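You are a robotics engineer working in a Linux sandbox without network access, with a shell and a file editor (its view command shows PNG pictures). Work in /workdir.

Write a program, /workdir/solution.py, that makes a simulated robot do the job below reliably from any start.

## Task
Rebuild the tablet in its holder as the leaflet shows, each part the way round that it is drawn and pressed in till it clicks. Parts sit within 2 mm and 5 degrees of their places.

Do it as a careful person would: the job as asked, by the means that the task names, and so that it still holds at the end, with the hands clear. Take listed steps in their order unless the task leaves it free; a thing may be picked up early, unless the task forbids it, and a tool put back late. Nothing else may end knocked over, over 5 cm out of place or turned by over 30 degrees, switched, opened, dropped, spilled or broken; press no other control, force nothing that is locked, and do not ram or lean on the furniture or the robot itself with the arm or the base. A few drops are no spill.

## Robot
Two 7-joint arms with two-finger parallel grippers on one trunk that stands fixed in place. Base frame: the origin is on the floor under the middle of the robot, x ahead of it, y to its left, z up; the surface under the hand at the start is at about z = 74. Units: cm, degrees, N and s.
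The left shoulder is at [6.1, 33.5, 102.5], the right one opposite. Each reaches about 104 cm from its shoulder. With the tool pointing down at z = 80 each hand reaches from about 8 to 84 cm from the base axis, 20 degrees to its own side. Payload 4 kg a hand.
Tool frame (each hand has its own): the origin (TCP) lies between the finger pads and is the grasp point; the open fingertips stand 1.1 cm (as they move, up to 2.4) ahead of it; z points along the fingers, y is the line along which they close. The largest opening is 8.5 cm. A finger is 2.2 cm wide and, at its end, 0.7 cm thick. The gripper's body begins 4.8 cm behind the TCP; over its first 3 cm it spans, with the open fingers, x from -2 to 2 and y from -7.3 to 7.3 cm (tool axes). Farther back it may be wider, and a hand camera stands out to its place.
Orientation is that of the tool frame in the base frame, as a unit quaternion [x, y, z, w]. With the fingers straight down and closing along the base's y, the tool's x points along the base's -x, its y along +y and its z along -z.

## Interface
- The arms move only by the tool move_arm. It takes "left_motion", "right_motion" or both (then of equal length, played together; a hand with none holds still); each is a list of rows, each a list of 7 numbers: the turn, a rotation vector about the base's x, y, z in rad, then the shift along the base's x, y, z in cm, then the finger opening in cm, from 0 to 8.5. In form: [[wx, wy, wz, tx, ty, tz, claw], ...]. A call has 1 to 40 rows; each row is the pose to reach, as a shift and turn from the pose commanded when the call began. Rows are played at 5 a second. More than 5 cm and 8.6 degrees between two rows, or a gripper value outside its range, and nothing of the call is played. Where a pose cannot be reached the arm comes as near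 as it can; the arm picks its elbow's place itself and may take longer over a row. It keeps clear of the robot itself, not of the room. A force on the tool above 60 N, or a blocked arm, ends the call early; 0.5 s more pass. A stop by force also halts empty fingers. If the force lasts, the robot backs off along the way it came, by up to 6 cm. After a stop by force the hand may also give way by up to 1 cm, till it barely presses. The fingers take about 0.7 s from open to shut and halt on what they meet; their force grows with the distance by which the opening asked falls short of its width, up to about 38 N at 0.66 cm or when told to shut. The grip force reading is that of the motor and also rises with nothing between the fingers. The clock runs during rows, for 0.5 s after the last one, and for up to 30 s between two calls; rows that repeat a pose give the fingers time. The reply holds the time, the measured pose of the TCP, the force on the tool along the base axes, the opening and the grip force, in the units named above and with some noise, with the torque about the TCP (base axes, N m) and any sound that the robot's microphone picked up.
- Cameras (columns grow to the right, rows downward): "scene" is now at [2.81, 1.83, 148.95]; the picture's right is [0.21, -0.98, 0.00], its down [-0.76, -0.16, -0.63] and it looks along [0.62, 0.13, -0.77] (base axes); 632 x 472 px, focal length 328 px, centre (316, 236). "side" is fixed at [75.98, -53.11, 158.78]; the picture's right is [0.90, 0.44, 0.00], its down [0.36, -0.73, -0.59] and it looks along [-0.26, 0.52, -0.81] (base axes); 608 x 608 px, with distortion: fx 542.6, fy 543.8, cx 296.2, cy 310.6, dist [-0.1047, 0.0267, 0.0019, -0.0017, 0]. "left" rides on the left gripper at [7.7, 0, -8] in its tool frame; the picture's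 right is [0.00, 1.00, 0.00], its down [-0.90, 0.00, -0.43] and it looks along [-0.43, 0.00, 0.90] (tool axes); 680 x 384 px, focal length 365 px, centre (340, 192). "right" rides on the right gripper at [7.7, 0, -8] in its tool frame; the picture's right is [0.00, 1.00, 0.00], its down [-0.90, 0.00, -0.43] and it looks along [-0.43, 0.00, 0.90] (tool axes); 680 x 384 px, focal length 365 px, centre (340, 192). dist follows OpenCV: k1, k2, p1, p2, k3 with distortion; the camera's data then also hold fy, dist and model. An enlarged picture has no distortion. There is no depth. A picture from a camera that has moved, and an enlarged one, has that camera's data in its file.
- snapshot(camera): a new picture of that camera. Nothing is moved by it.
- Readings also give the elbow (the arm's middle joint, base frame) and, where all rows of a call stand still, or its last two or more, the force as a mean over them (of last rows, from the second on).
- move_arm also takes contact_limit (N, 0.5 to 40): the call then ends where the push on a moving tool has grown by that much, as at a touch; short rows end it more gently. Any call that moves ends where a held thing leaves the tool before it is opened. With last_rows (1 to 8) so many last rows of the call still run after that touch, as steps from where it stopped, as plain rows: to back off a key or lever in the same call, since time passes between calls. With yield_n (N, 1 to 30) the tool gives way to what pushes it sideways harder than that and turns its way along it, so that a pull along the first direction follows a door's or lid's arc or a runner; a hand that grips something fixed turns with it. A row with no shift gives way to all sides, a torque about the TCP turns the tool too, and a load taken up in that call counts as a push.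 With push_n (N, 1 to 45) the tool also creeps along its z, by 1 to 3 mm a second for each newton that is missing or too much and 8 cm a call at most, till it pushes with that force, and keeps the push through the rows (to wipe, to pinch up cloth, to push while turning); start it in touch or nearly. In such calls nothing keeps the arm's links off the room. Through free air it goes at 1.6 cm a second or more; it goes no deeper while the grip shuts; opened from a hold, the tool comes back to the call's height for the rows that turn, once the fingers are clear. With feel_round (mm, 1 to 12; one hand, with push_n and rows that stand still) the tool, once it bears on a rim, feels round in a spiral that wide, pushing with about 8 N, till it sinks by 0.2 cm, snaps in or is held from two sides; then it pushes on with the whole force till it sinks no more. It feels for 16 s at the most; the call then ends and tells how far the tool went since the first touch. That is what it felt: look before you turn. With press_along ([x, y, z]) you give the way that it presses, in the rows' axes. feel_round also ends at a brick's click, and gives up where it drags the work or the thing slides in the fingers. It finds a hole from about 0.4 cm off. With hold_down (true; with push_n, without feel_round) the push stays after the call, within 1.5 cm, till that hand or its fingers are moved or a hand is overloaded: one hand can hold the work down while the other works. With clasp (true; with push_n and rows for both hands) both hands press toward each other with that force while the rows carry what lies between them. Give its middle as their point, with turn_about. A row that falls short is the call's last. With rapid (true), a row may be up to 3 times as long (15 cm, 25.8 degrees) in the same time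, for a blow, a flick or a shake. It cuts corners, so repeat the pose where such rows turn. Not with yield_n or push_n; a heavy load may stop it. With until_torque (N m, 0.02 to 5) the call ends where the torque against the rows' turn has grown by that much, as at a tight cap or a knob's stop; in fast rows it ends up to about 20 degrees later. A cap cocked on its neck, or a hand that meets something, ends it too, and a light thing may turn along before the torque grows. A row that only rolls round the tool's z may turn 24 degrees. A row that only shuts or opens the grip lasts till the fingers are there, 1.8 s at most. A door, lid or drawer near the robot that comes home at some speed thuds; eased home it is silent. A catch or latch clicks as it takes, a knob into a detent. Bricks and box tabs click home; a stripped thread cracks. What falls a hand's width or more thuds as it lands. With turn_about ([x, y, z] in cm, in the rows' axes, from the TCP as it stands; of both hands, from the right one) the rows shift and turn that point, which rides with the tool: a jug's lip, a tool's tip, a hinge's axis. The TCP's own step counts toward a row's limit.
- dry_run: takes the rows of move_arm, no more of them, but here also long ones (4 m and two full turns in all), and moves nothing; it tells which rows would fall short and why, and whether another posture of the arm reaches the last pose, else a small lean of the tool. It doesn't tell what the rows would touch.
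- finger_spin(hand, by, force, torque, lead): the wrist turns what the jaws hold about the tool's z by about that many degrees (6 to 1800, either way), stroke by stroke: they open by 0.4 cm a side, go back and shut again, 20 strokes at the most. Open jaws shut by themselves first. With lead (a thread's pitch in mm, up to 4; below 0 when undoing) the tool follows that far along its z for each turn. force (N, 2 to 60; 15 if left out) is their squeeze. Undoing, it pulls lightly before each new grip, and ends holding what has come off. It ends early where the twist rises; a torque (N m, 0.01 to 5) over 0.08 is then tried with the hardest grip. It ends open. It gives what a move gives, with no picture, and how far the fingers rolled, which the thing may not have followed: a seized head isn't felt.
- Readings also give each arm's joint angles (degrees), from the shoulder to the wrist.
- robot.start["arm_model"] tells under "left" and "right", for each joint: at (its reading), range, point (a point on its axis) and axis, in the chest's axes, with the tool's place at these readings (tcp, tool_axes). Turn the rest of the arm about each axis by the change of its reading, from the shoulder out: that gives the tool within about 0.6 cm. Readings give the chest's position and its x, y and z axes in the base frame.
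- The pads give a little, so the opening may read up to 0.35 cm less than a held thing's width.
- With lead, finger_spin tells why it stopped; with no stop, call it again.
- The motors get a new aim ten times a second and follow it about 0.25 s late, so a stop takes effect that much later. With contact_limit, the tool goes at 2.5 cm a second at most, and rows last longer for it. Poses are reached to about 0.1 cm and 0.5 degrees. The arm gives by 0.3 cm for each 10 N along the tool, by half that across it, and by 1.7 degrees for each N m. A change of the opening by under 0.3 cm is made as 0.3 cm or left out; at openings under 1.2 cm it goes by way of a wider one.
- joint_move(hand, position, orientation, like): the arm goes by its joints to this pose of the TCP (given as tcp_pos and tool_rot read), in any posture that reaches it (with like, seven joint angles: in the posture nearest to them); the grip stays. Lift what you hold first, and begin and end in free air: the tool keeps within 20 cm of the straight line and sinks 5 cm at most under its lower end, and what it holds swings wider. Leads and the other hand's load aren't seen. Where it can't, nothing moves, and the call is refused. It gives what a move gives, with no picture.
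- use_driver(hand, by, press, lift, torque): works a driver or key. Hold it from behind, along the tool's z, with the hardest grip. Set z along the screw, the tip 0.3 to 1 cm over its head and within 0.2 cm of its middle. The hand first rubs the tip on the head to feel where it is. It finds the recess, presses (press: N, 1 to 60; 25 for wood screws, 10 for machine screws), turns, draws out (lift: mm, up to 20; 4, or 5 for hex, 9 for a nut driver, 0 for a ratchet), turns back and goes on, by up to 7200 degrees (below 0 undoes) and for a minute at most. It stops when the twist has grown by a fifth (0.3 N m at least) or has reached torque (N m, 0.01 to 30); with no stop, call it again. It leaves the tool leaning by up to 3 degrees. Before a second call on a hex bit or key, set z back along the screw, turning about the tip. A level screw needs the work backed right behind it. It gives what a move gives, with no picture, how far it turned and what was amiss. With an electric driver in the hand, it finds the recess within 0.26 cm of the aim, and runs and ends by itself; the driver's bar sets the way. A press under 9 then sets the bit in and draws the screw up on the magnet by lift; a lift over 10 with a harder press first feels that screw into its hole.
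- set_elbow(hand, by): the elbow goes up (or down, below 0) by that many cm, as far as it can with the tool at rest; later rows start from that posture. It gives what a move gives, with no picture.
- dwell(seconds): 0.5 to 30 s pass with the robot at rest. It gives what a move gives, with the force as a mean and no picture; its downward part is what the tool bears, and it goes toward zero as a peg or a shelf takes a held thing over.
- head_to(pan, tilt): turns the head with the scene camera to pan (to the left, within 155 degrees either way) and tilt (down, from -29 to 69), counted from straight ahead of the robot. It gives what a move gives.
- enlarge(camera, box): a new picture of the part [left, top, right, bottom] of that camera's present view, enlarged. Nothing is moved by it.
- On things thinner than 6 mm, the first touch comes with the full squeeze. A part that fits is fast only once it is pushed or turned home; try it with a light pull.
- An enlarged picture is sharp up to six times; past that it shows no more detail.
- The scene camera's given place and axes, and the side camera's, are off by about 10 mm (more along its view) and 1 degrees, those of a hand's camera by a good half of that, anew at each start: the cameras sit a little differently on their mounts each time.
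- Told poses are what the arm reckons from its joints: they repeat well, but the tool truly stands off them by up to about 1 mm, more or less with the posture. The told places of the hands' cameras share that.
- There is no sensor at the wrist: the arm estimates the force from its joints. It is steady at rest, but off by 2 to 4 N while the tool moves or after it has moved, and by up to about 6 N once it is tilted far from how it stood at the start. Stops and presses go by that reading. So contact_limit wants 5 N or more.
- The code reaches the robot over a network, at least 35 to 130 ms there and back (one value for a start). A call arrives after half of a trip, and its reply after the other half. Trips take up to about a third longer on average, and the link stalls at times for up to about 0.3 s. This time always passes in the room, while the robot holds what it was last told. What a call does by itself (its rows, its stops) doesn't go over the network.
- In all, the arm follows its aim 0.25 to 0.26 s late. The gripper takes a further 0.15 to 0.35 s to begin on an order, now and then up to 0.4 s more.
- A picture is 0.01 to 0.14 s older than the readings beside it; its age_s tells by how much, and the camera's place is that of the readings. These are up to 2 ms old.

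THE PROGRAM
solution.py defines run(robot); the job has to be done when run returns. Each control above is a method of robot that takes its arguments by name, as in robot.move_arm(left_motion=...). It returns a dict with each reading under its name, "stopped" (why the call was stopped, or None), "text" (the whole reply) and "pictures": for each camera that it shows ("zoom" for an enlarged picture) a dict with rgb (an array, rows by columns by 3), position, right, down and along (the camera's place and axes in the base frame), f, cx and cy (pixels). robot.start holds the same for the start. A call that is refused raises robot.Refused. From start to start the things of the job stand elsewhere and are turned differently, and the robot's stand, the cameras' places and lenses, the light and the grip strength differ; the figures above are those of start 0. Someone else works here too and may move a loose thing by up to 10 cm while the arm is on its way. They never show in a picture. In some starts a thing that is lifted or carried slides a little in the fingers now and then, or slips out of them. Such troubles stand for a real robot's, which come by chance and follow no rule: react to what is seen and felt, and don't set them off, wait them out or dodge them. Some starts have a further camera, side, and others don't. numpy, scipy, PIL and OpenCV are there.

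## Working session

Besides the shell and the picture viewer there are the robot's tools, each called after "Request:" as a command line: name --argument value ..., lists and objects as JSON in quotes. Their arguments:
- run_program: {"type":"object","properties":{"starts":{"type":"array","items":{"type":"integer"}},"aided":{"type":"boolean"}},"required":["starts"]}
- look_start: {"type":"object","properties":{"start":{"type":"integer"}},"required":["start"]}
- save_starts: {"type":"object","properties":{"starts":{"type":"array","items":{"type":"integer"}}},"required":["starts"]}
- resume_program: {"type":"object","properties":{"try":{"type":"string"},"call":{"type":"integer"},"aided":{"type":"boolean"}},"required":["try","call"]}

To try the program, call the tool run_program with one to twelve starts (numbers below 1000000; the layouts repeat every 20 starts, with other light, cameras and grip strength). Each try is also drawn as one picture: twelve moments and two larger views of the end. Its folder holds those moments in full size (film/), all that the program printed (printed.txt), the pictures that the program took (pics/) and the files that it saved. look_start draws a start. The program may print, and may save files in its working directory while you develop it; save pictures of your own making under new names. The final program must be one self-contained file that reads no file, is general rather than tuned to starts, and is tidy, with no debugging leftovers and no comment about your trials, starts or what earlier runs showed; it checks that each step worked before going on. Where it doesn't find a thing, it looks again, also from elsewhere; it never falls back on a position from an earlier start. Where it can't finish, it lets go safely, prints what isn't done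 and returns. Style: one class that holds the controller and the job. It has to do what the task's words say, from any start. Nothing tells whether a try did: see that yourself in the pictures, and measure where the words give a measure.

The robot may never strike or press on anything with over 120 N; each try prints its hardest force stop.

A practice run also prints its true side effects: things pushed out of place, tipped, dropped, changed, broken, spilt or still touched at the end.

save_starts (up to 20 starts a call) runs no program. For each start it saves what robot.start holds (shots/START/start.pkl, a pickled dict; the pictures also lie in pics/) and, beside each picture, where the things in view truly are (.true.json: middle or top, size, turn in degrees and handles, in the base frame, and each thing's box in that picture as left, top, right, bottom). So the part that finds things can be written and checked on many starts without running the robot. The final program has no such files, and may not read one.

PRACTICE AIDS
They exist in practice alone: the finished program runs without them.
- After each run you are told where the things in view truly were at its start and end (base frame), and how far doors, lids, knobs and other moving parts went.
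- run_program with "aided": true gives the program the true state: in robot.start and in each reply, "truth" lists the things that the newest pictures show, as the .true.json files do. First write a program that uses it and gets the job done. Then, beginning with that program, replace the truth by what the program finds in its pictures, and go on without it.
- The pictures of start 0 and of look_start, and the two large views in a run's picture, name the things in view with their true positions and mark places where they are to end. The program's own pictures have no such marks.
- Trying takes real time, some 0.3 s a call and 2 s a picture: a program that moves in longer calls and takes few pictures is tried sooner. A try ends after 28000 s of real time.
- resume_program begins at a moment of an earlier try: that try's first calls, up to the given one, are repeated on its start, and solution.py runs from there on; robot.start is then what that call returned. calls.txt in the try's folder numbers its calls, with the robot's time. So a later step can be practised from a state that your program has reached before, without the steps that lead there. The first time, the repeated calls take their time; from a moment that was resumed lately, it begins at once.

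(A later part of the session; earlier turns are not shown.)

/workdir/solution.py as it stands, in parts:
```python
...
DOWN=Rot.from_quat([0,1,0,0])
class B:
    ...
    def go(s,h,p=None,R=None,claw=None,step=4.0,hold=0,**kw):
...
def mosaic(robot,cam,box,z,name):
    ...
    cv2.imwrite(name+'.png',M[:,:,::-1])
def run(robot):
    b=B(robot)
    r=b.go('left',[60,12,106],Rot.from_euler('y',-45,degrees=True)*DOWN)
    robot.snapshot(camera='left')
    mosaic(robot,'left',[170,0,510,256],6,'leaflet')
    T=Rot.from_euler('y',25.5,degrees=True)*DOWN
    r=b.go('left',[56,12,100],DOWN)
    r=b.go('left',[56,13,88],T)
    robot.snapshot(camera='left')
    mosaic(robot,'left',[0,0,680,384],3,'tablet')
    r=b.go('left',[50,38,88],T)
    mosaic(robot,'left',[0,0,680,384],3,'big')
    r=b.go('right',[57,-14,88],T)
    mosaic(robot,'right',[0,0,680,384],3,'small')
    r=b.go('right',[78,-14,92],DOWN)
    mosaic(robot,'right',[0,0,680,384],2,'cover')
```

View /workdir/dev/a.png

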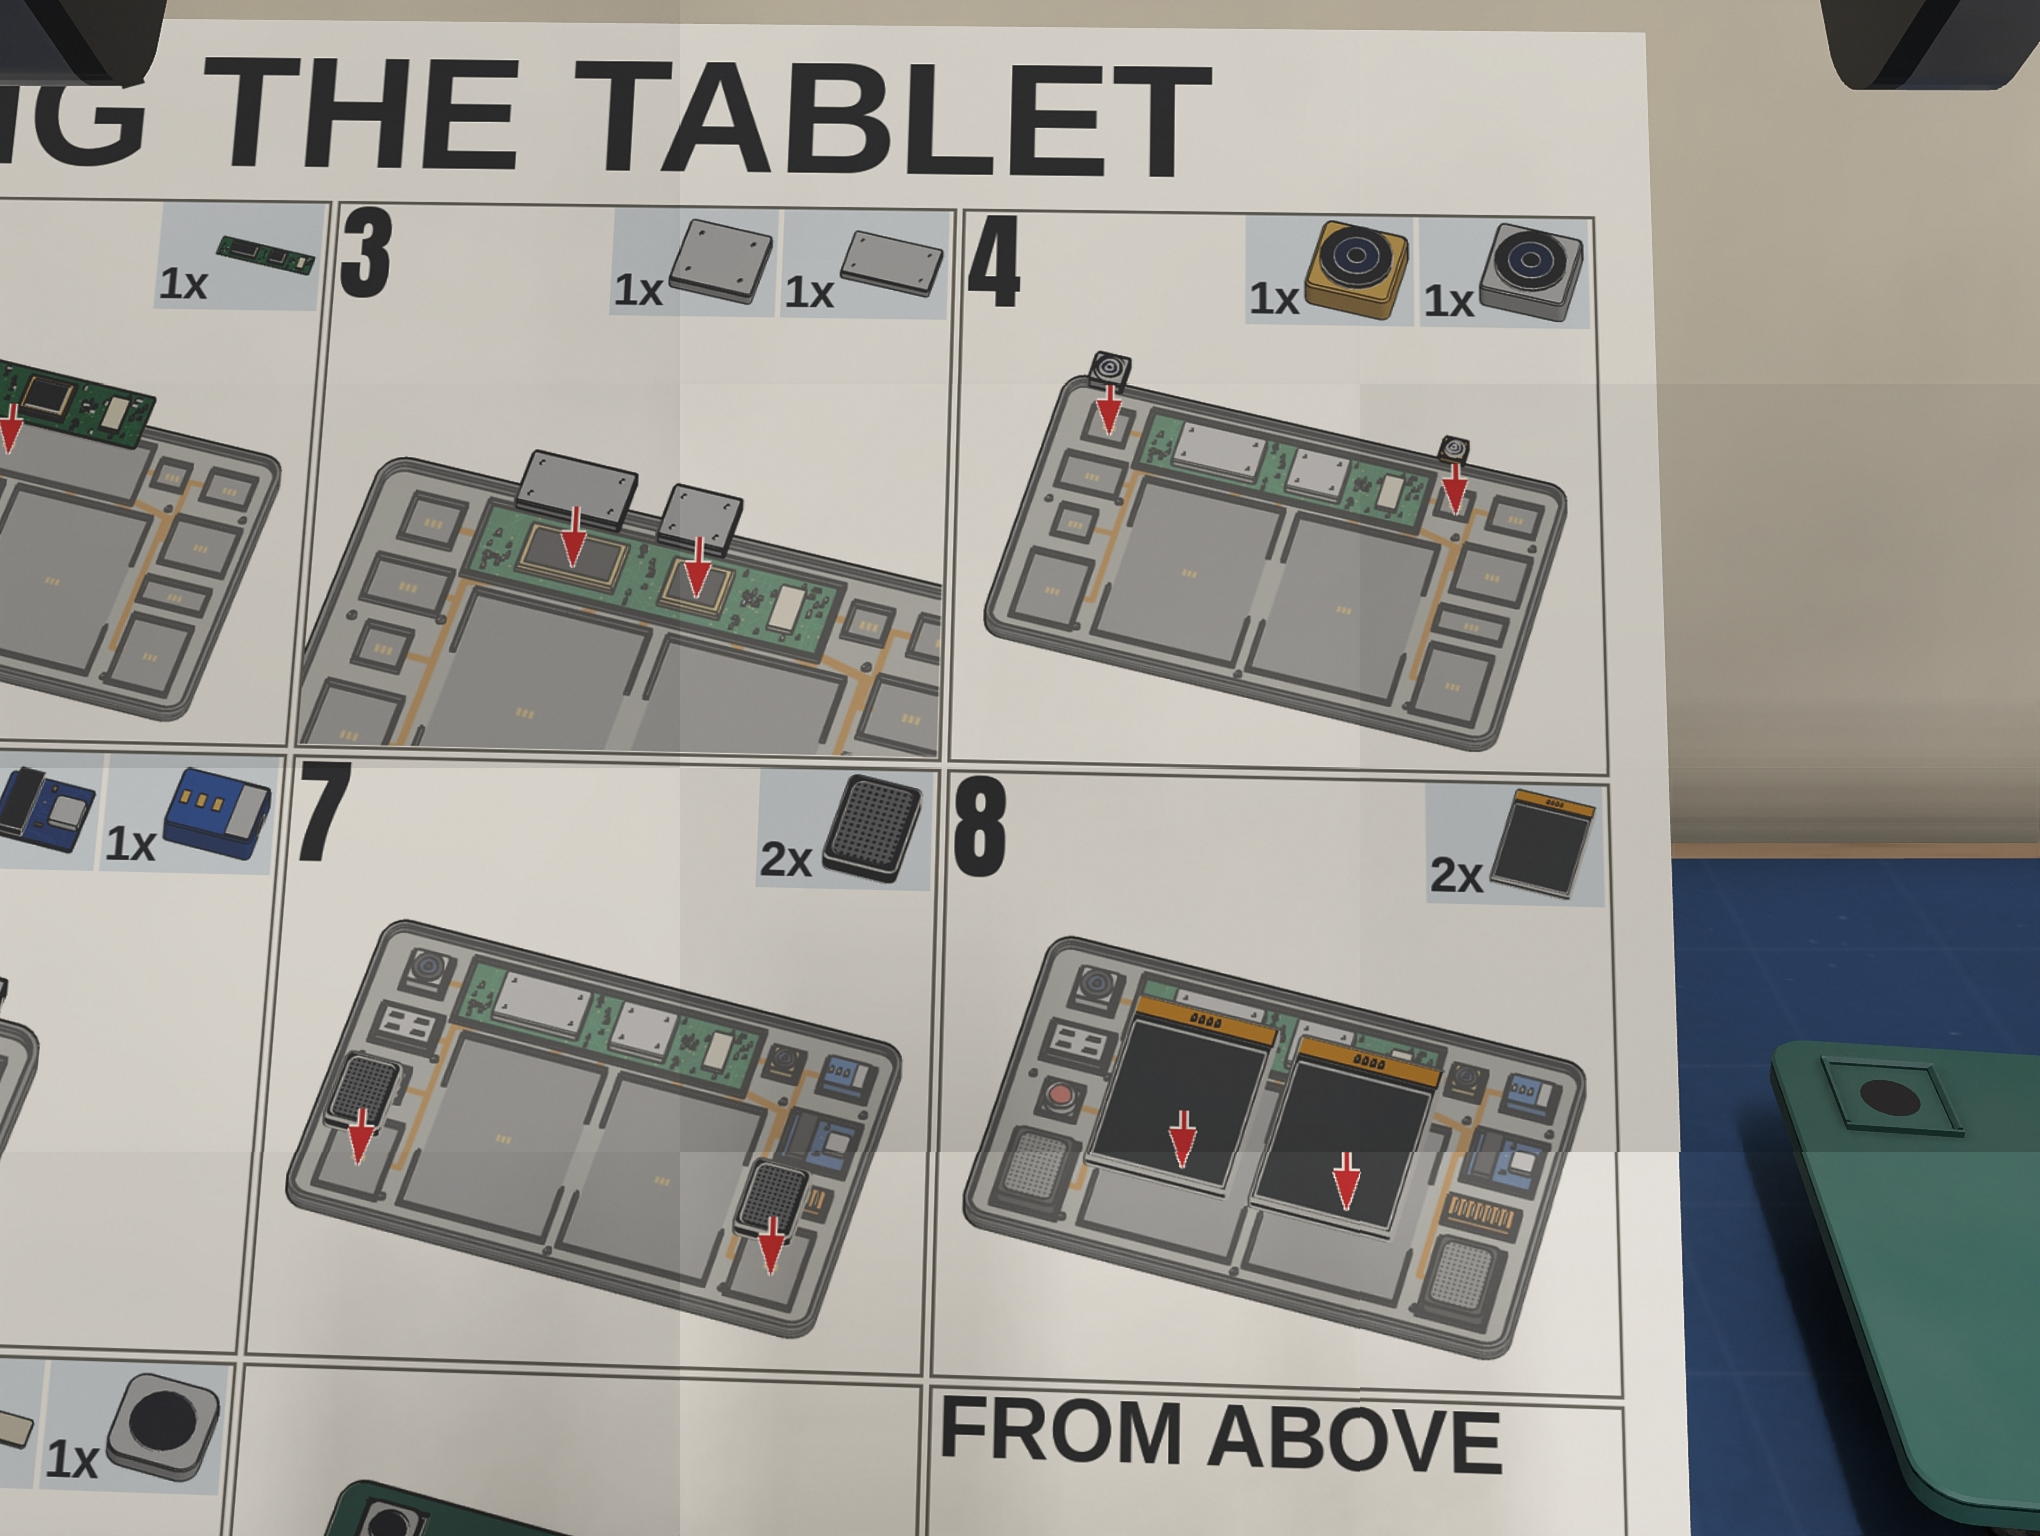

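View /workdir/runs/003_start0/tablet.png

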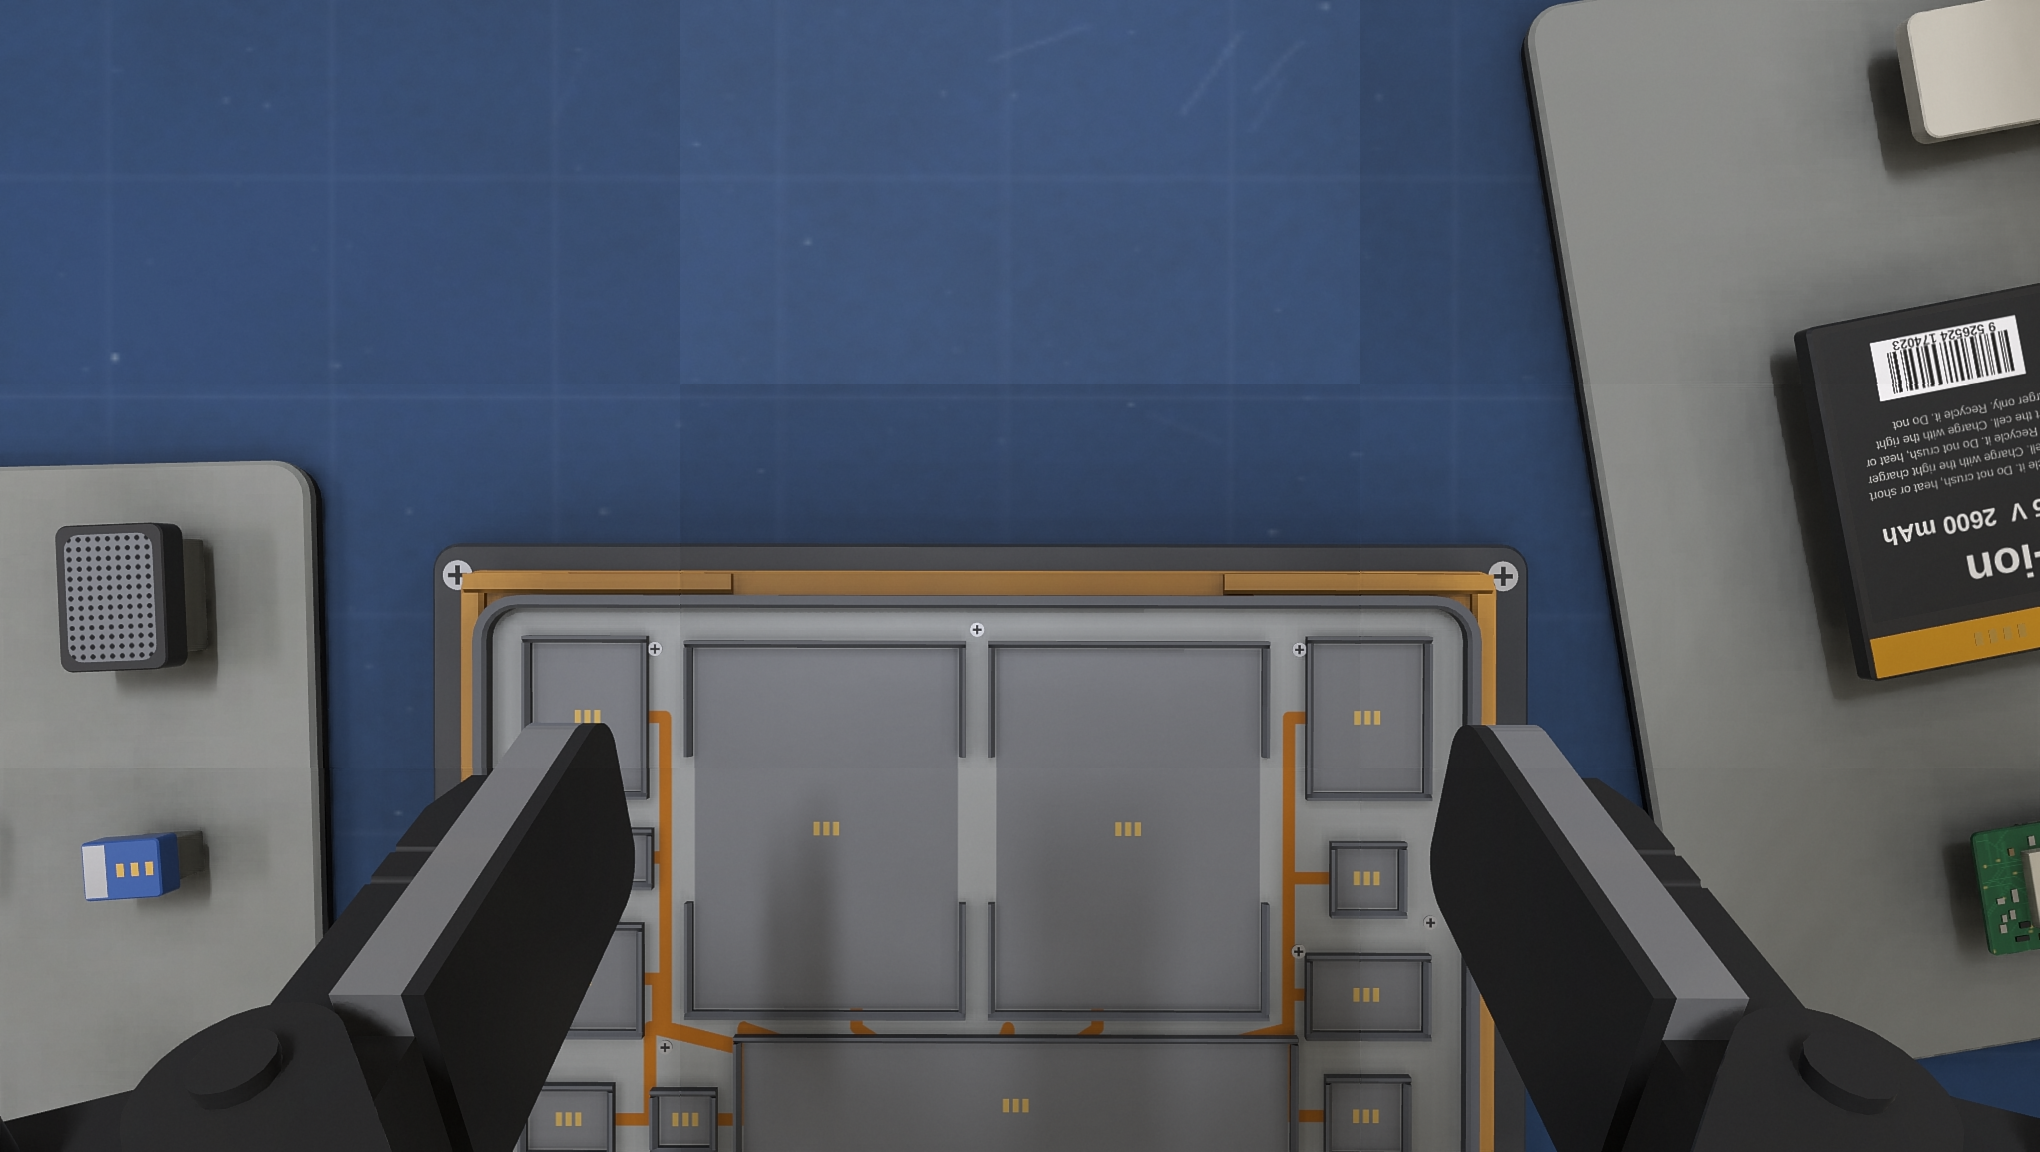

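```bash
cd /workdir; python3 - <<'E'
s=open('solution.py').read()
s=s[:s.index('def run(robot)')]
s+='''def run(robot):
    b=B(robot)
    r=b.go('left',[60,26,106],Rot.from_euler('y',-40,degrees=True)*DOWN)
    mosaic(robot,'left',[225,0,451,256],6,'leaflet')
    T=Rot.from_euler('y',25.5,degrees=True)*DOWN
    r=b.go('left',[56,12,100],DOWN)
    r=b.go('left',[61,12.4,91],T)
    mosaic(robot,'left',[170,0,510,256],6,'tablet')
    r=b.go('left',[55,38,99],T)
    mosaic(robot,'left',[170,0,510,256],4,'big')
    r=b.go('right',[62,-14,92],T)
    mosaic(robot,'right',[170,0,510,256],6,'small')
    r=b.go('right',[45,-14,83],Rot.from_euler('y',-35,degrees=True)*DOWN)
    mosaic(robot,'right',[0,0,680,256],3,'small_side')
'''
open('solution.py','w').write(s)
E
```

```text
(no output)
```

Request:
run_program --starts '[0]' --aided true

```text
start 0: the program ran to its end; ended at 22 s after 50 calls; force stops 0; side effects: none; picture: runs/004_start0/film.png
truly, at the start (base frame, cm): main board middle [59.0, 38.5, 75.7], turned -80.0 degrees; large camera middle [65.0, -5.4, 75.8], turned -91.0 degrees; small camera middle [59.6, -16.7, 75.8], turned -92.0 degrees; card reader middle [65.4, -22.2, 75.7], turned 5.0 degrees; vibration motor middle [53.9, -11.3, 75.7], turned -87.0 degrees; headphone socket middle [59.4, -5.5, 75.8], turned -86.0 degrees; charging board middle [54.0, -16.9, 75.7], turned -87.0 degrees; antenna module middle [65.1, -11.0, 75.7], turned 1.0 degrees; loudspeaker middle [53.8, -5.7, 75.8], turned -88.0 degrees; loudspeaker middle [54.2, -22.5, 75.8], turned -85.0 degrees; tablet battery middle [49.7, 41.8, 75.7], turned -79.0 degrees; tablet battery middle [51.3, 32.3, 75.7], turned -79.0 degrees; wide shield middle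 [65.2, -16.6, 75.7], turned 2.0 degrees; small shield middle [59.8, -22.3, 75.7], turned -92.0 degrees; back cover middle [82.5, -14.1, 77.0], turned -96.0 degrees; camera window middle [59.5, -11.1, 75.7], turned -91.0 degrees
truly, at the end (base frame, cm): main board middle [59.0, 38.5, 75.7], turned -80.0 degrees; large camera middle [65.0, -5.4, 75.8], turned -91.0 degrees; small camera middle [59.6, -16.7, 75.8], turned -92.0 degrees; card reader middle [65.4, -22.2, 75.7], turned 5.0 degrees; vibration motor middle [53.9, -11.3, 75.7], turned -87.0 degrees; headphone socket middle [59.4, -5.5, 75.8], turned -86.0 degrees; charging board middle [54.0, -16.9, 75.7], turned -87.0 degrees; antenna module middle [65.1, -11.0, 75.7], turned 1.0 degrees; loudspeaker middle [53.8, -5.7, 75.8], turned -88.0 degrees; loudspeaker middle [54.2, -22.5, 75.8], turned -85.0 degrees; tablet battery middle [49.7, 41.8, 75.7], turned -79.0 degrees; tablet battery middle [51.3, 32.3, 75.7], turned -79.0 degrees; wide shield middle [65.2, -16.6, 75.7], turned 2.0 degrees; small shield middle [59.8, -22.3, 75.7], turned -92.0 degrees; back cover middle [82.5, -14.1, 77.0], turned -96.0 degrees; camera window middle [59.5, -11.1, 75.7], turned -91.0 degrees
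```

```bash
cd /workdir; python3 -c "
import cv2
m=cv2.imread('runs/004_start0/leaflet.png')[::-1,::-1]
print(m.shape)
cv2.imwrite('dev/a.png',m)
"
```

```text
(1536, 1360, 3)
```

View /workdir/dev/a.png

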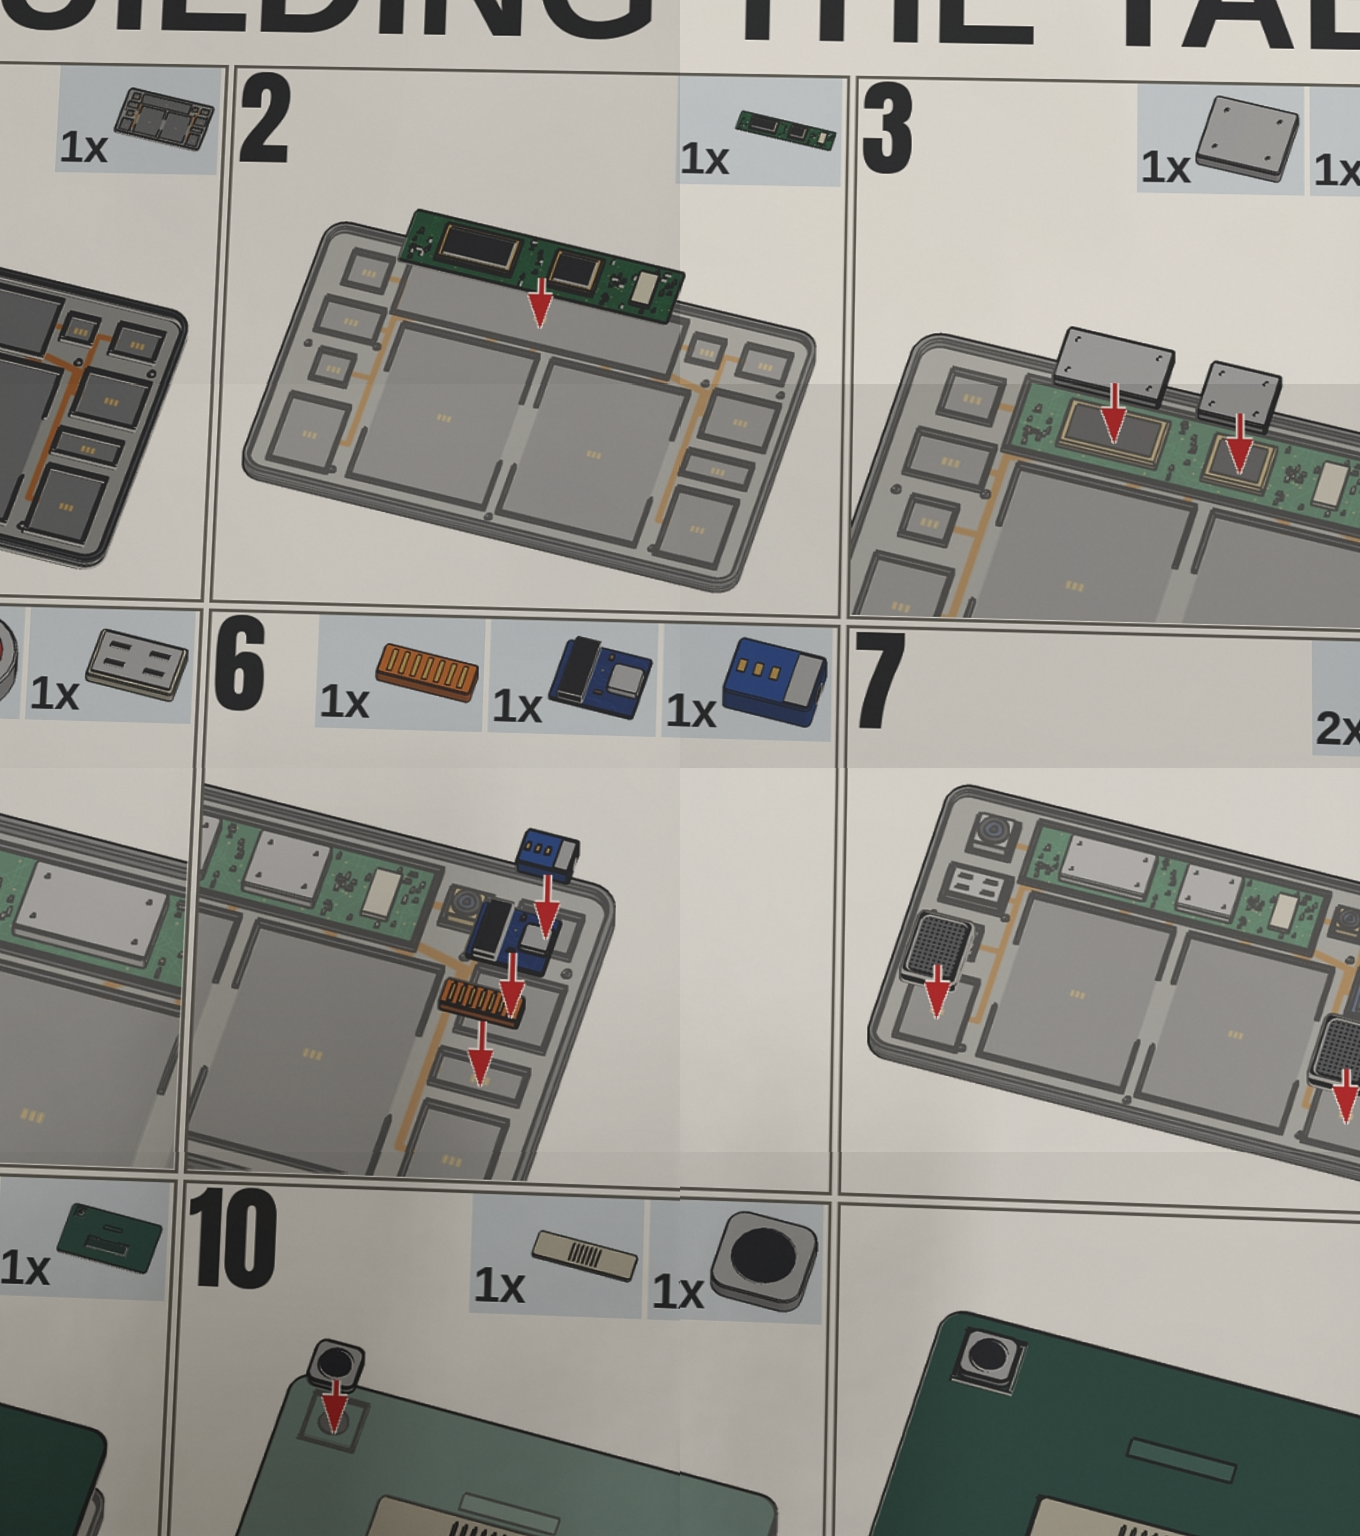

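```bash
cd /workdir; python3 -c "
import cv2
for n in ('tablet','big','small','small_side'):
    m=cv2.imread('runs/004_start0/%s.png'%n)[::-1,::-1]
    cv2.imwrite('dev/%s.png'%n,m)
m=cv2.imread('runs/003_start0/cover.png')[::-1,::-1]
cv2.imwrite('dev/cover.png',m)
"
```

```text
(no output)
```

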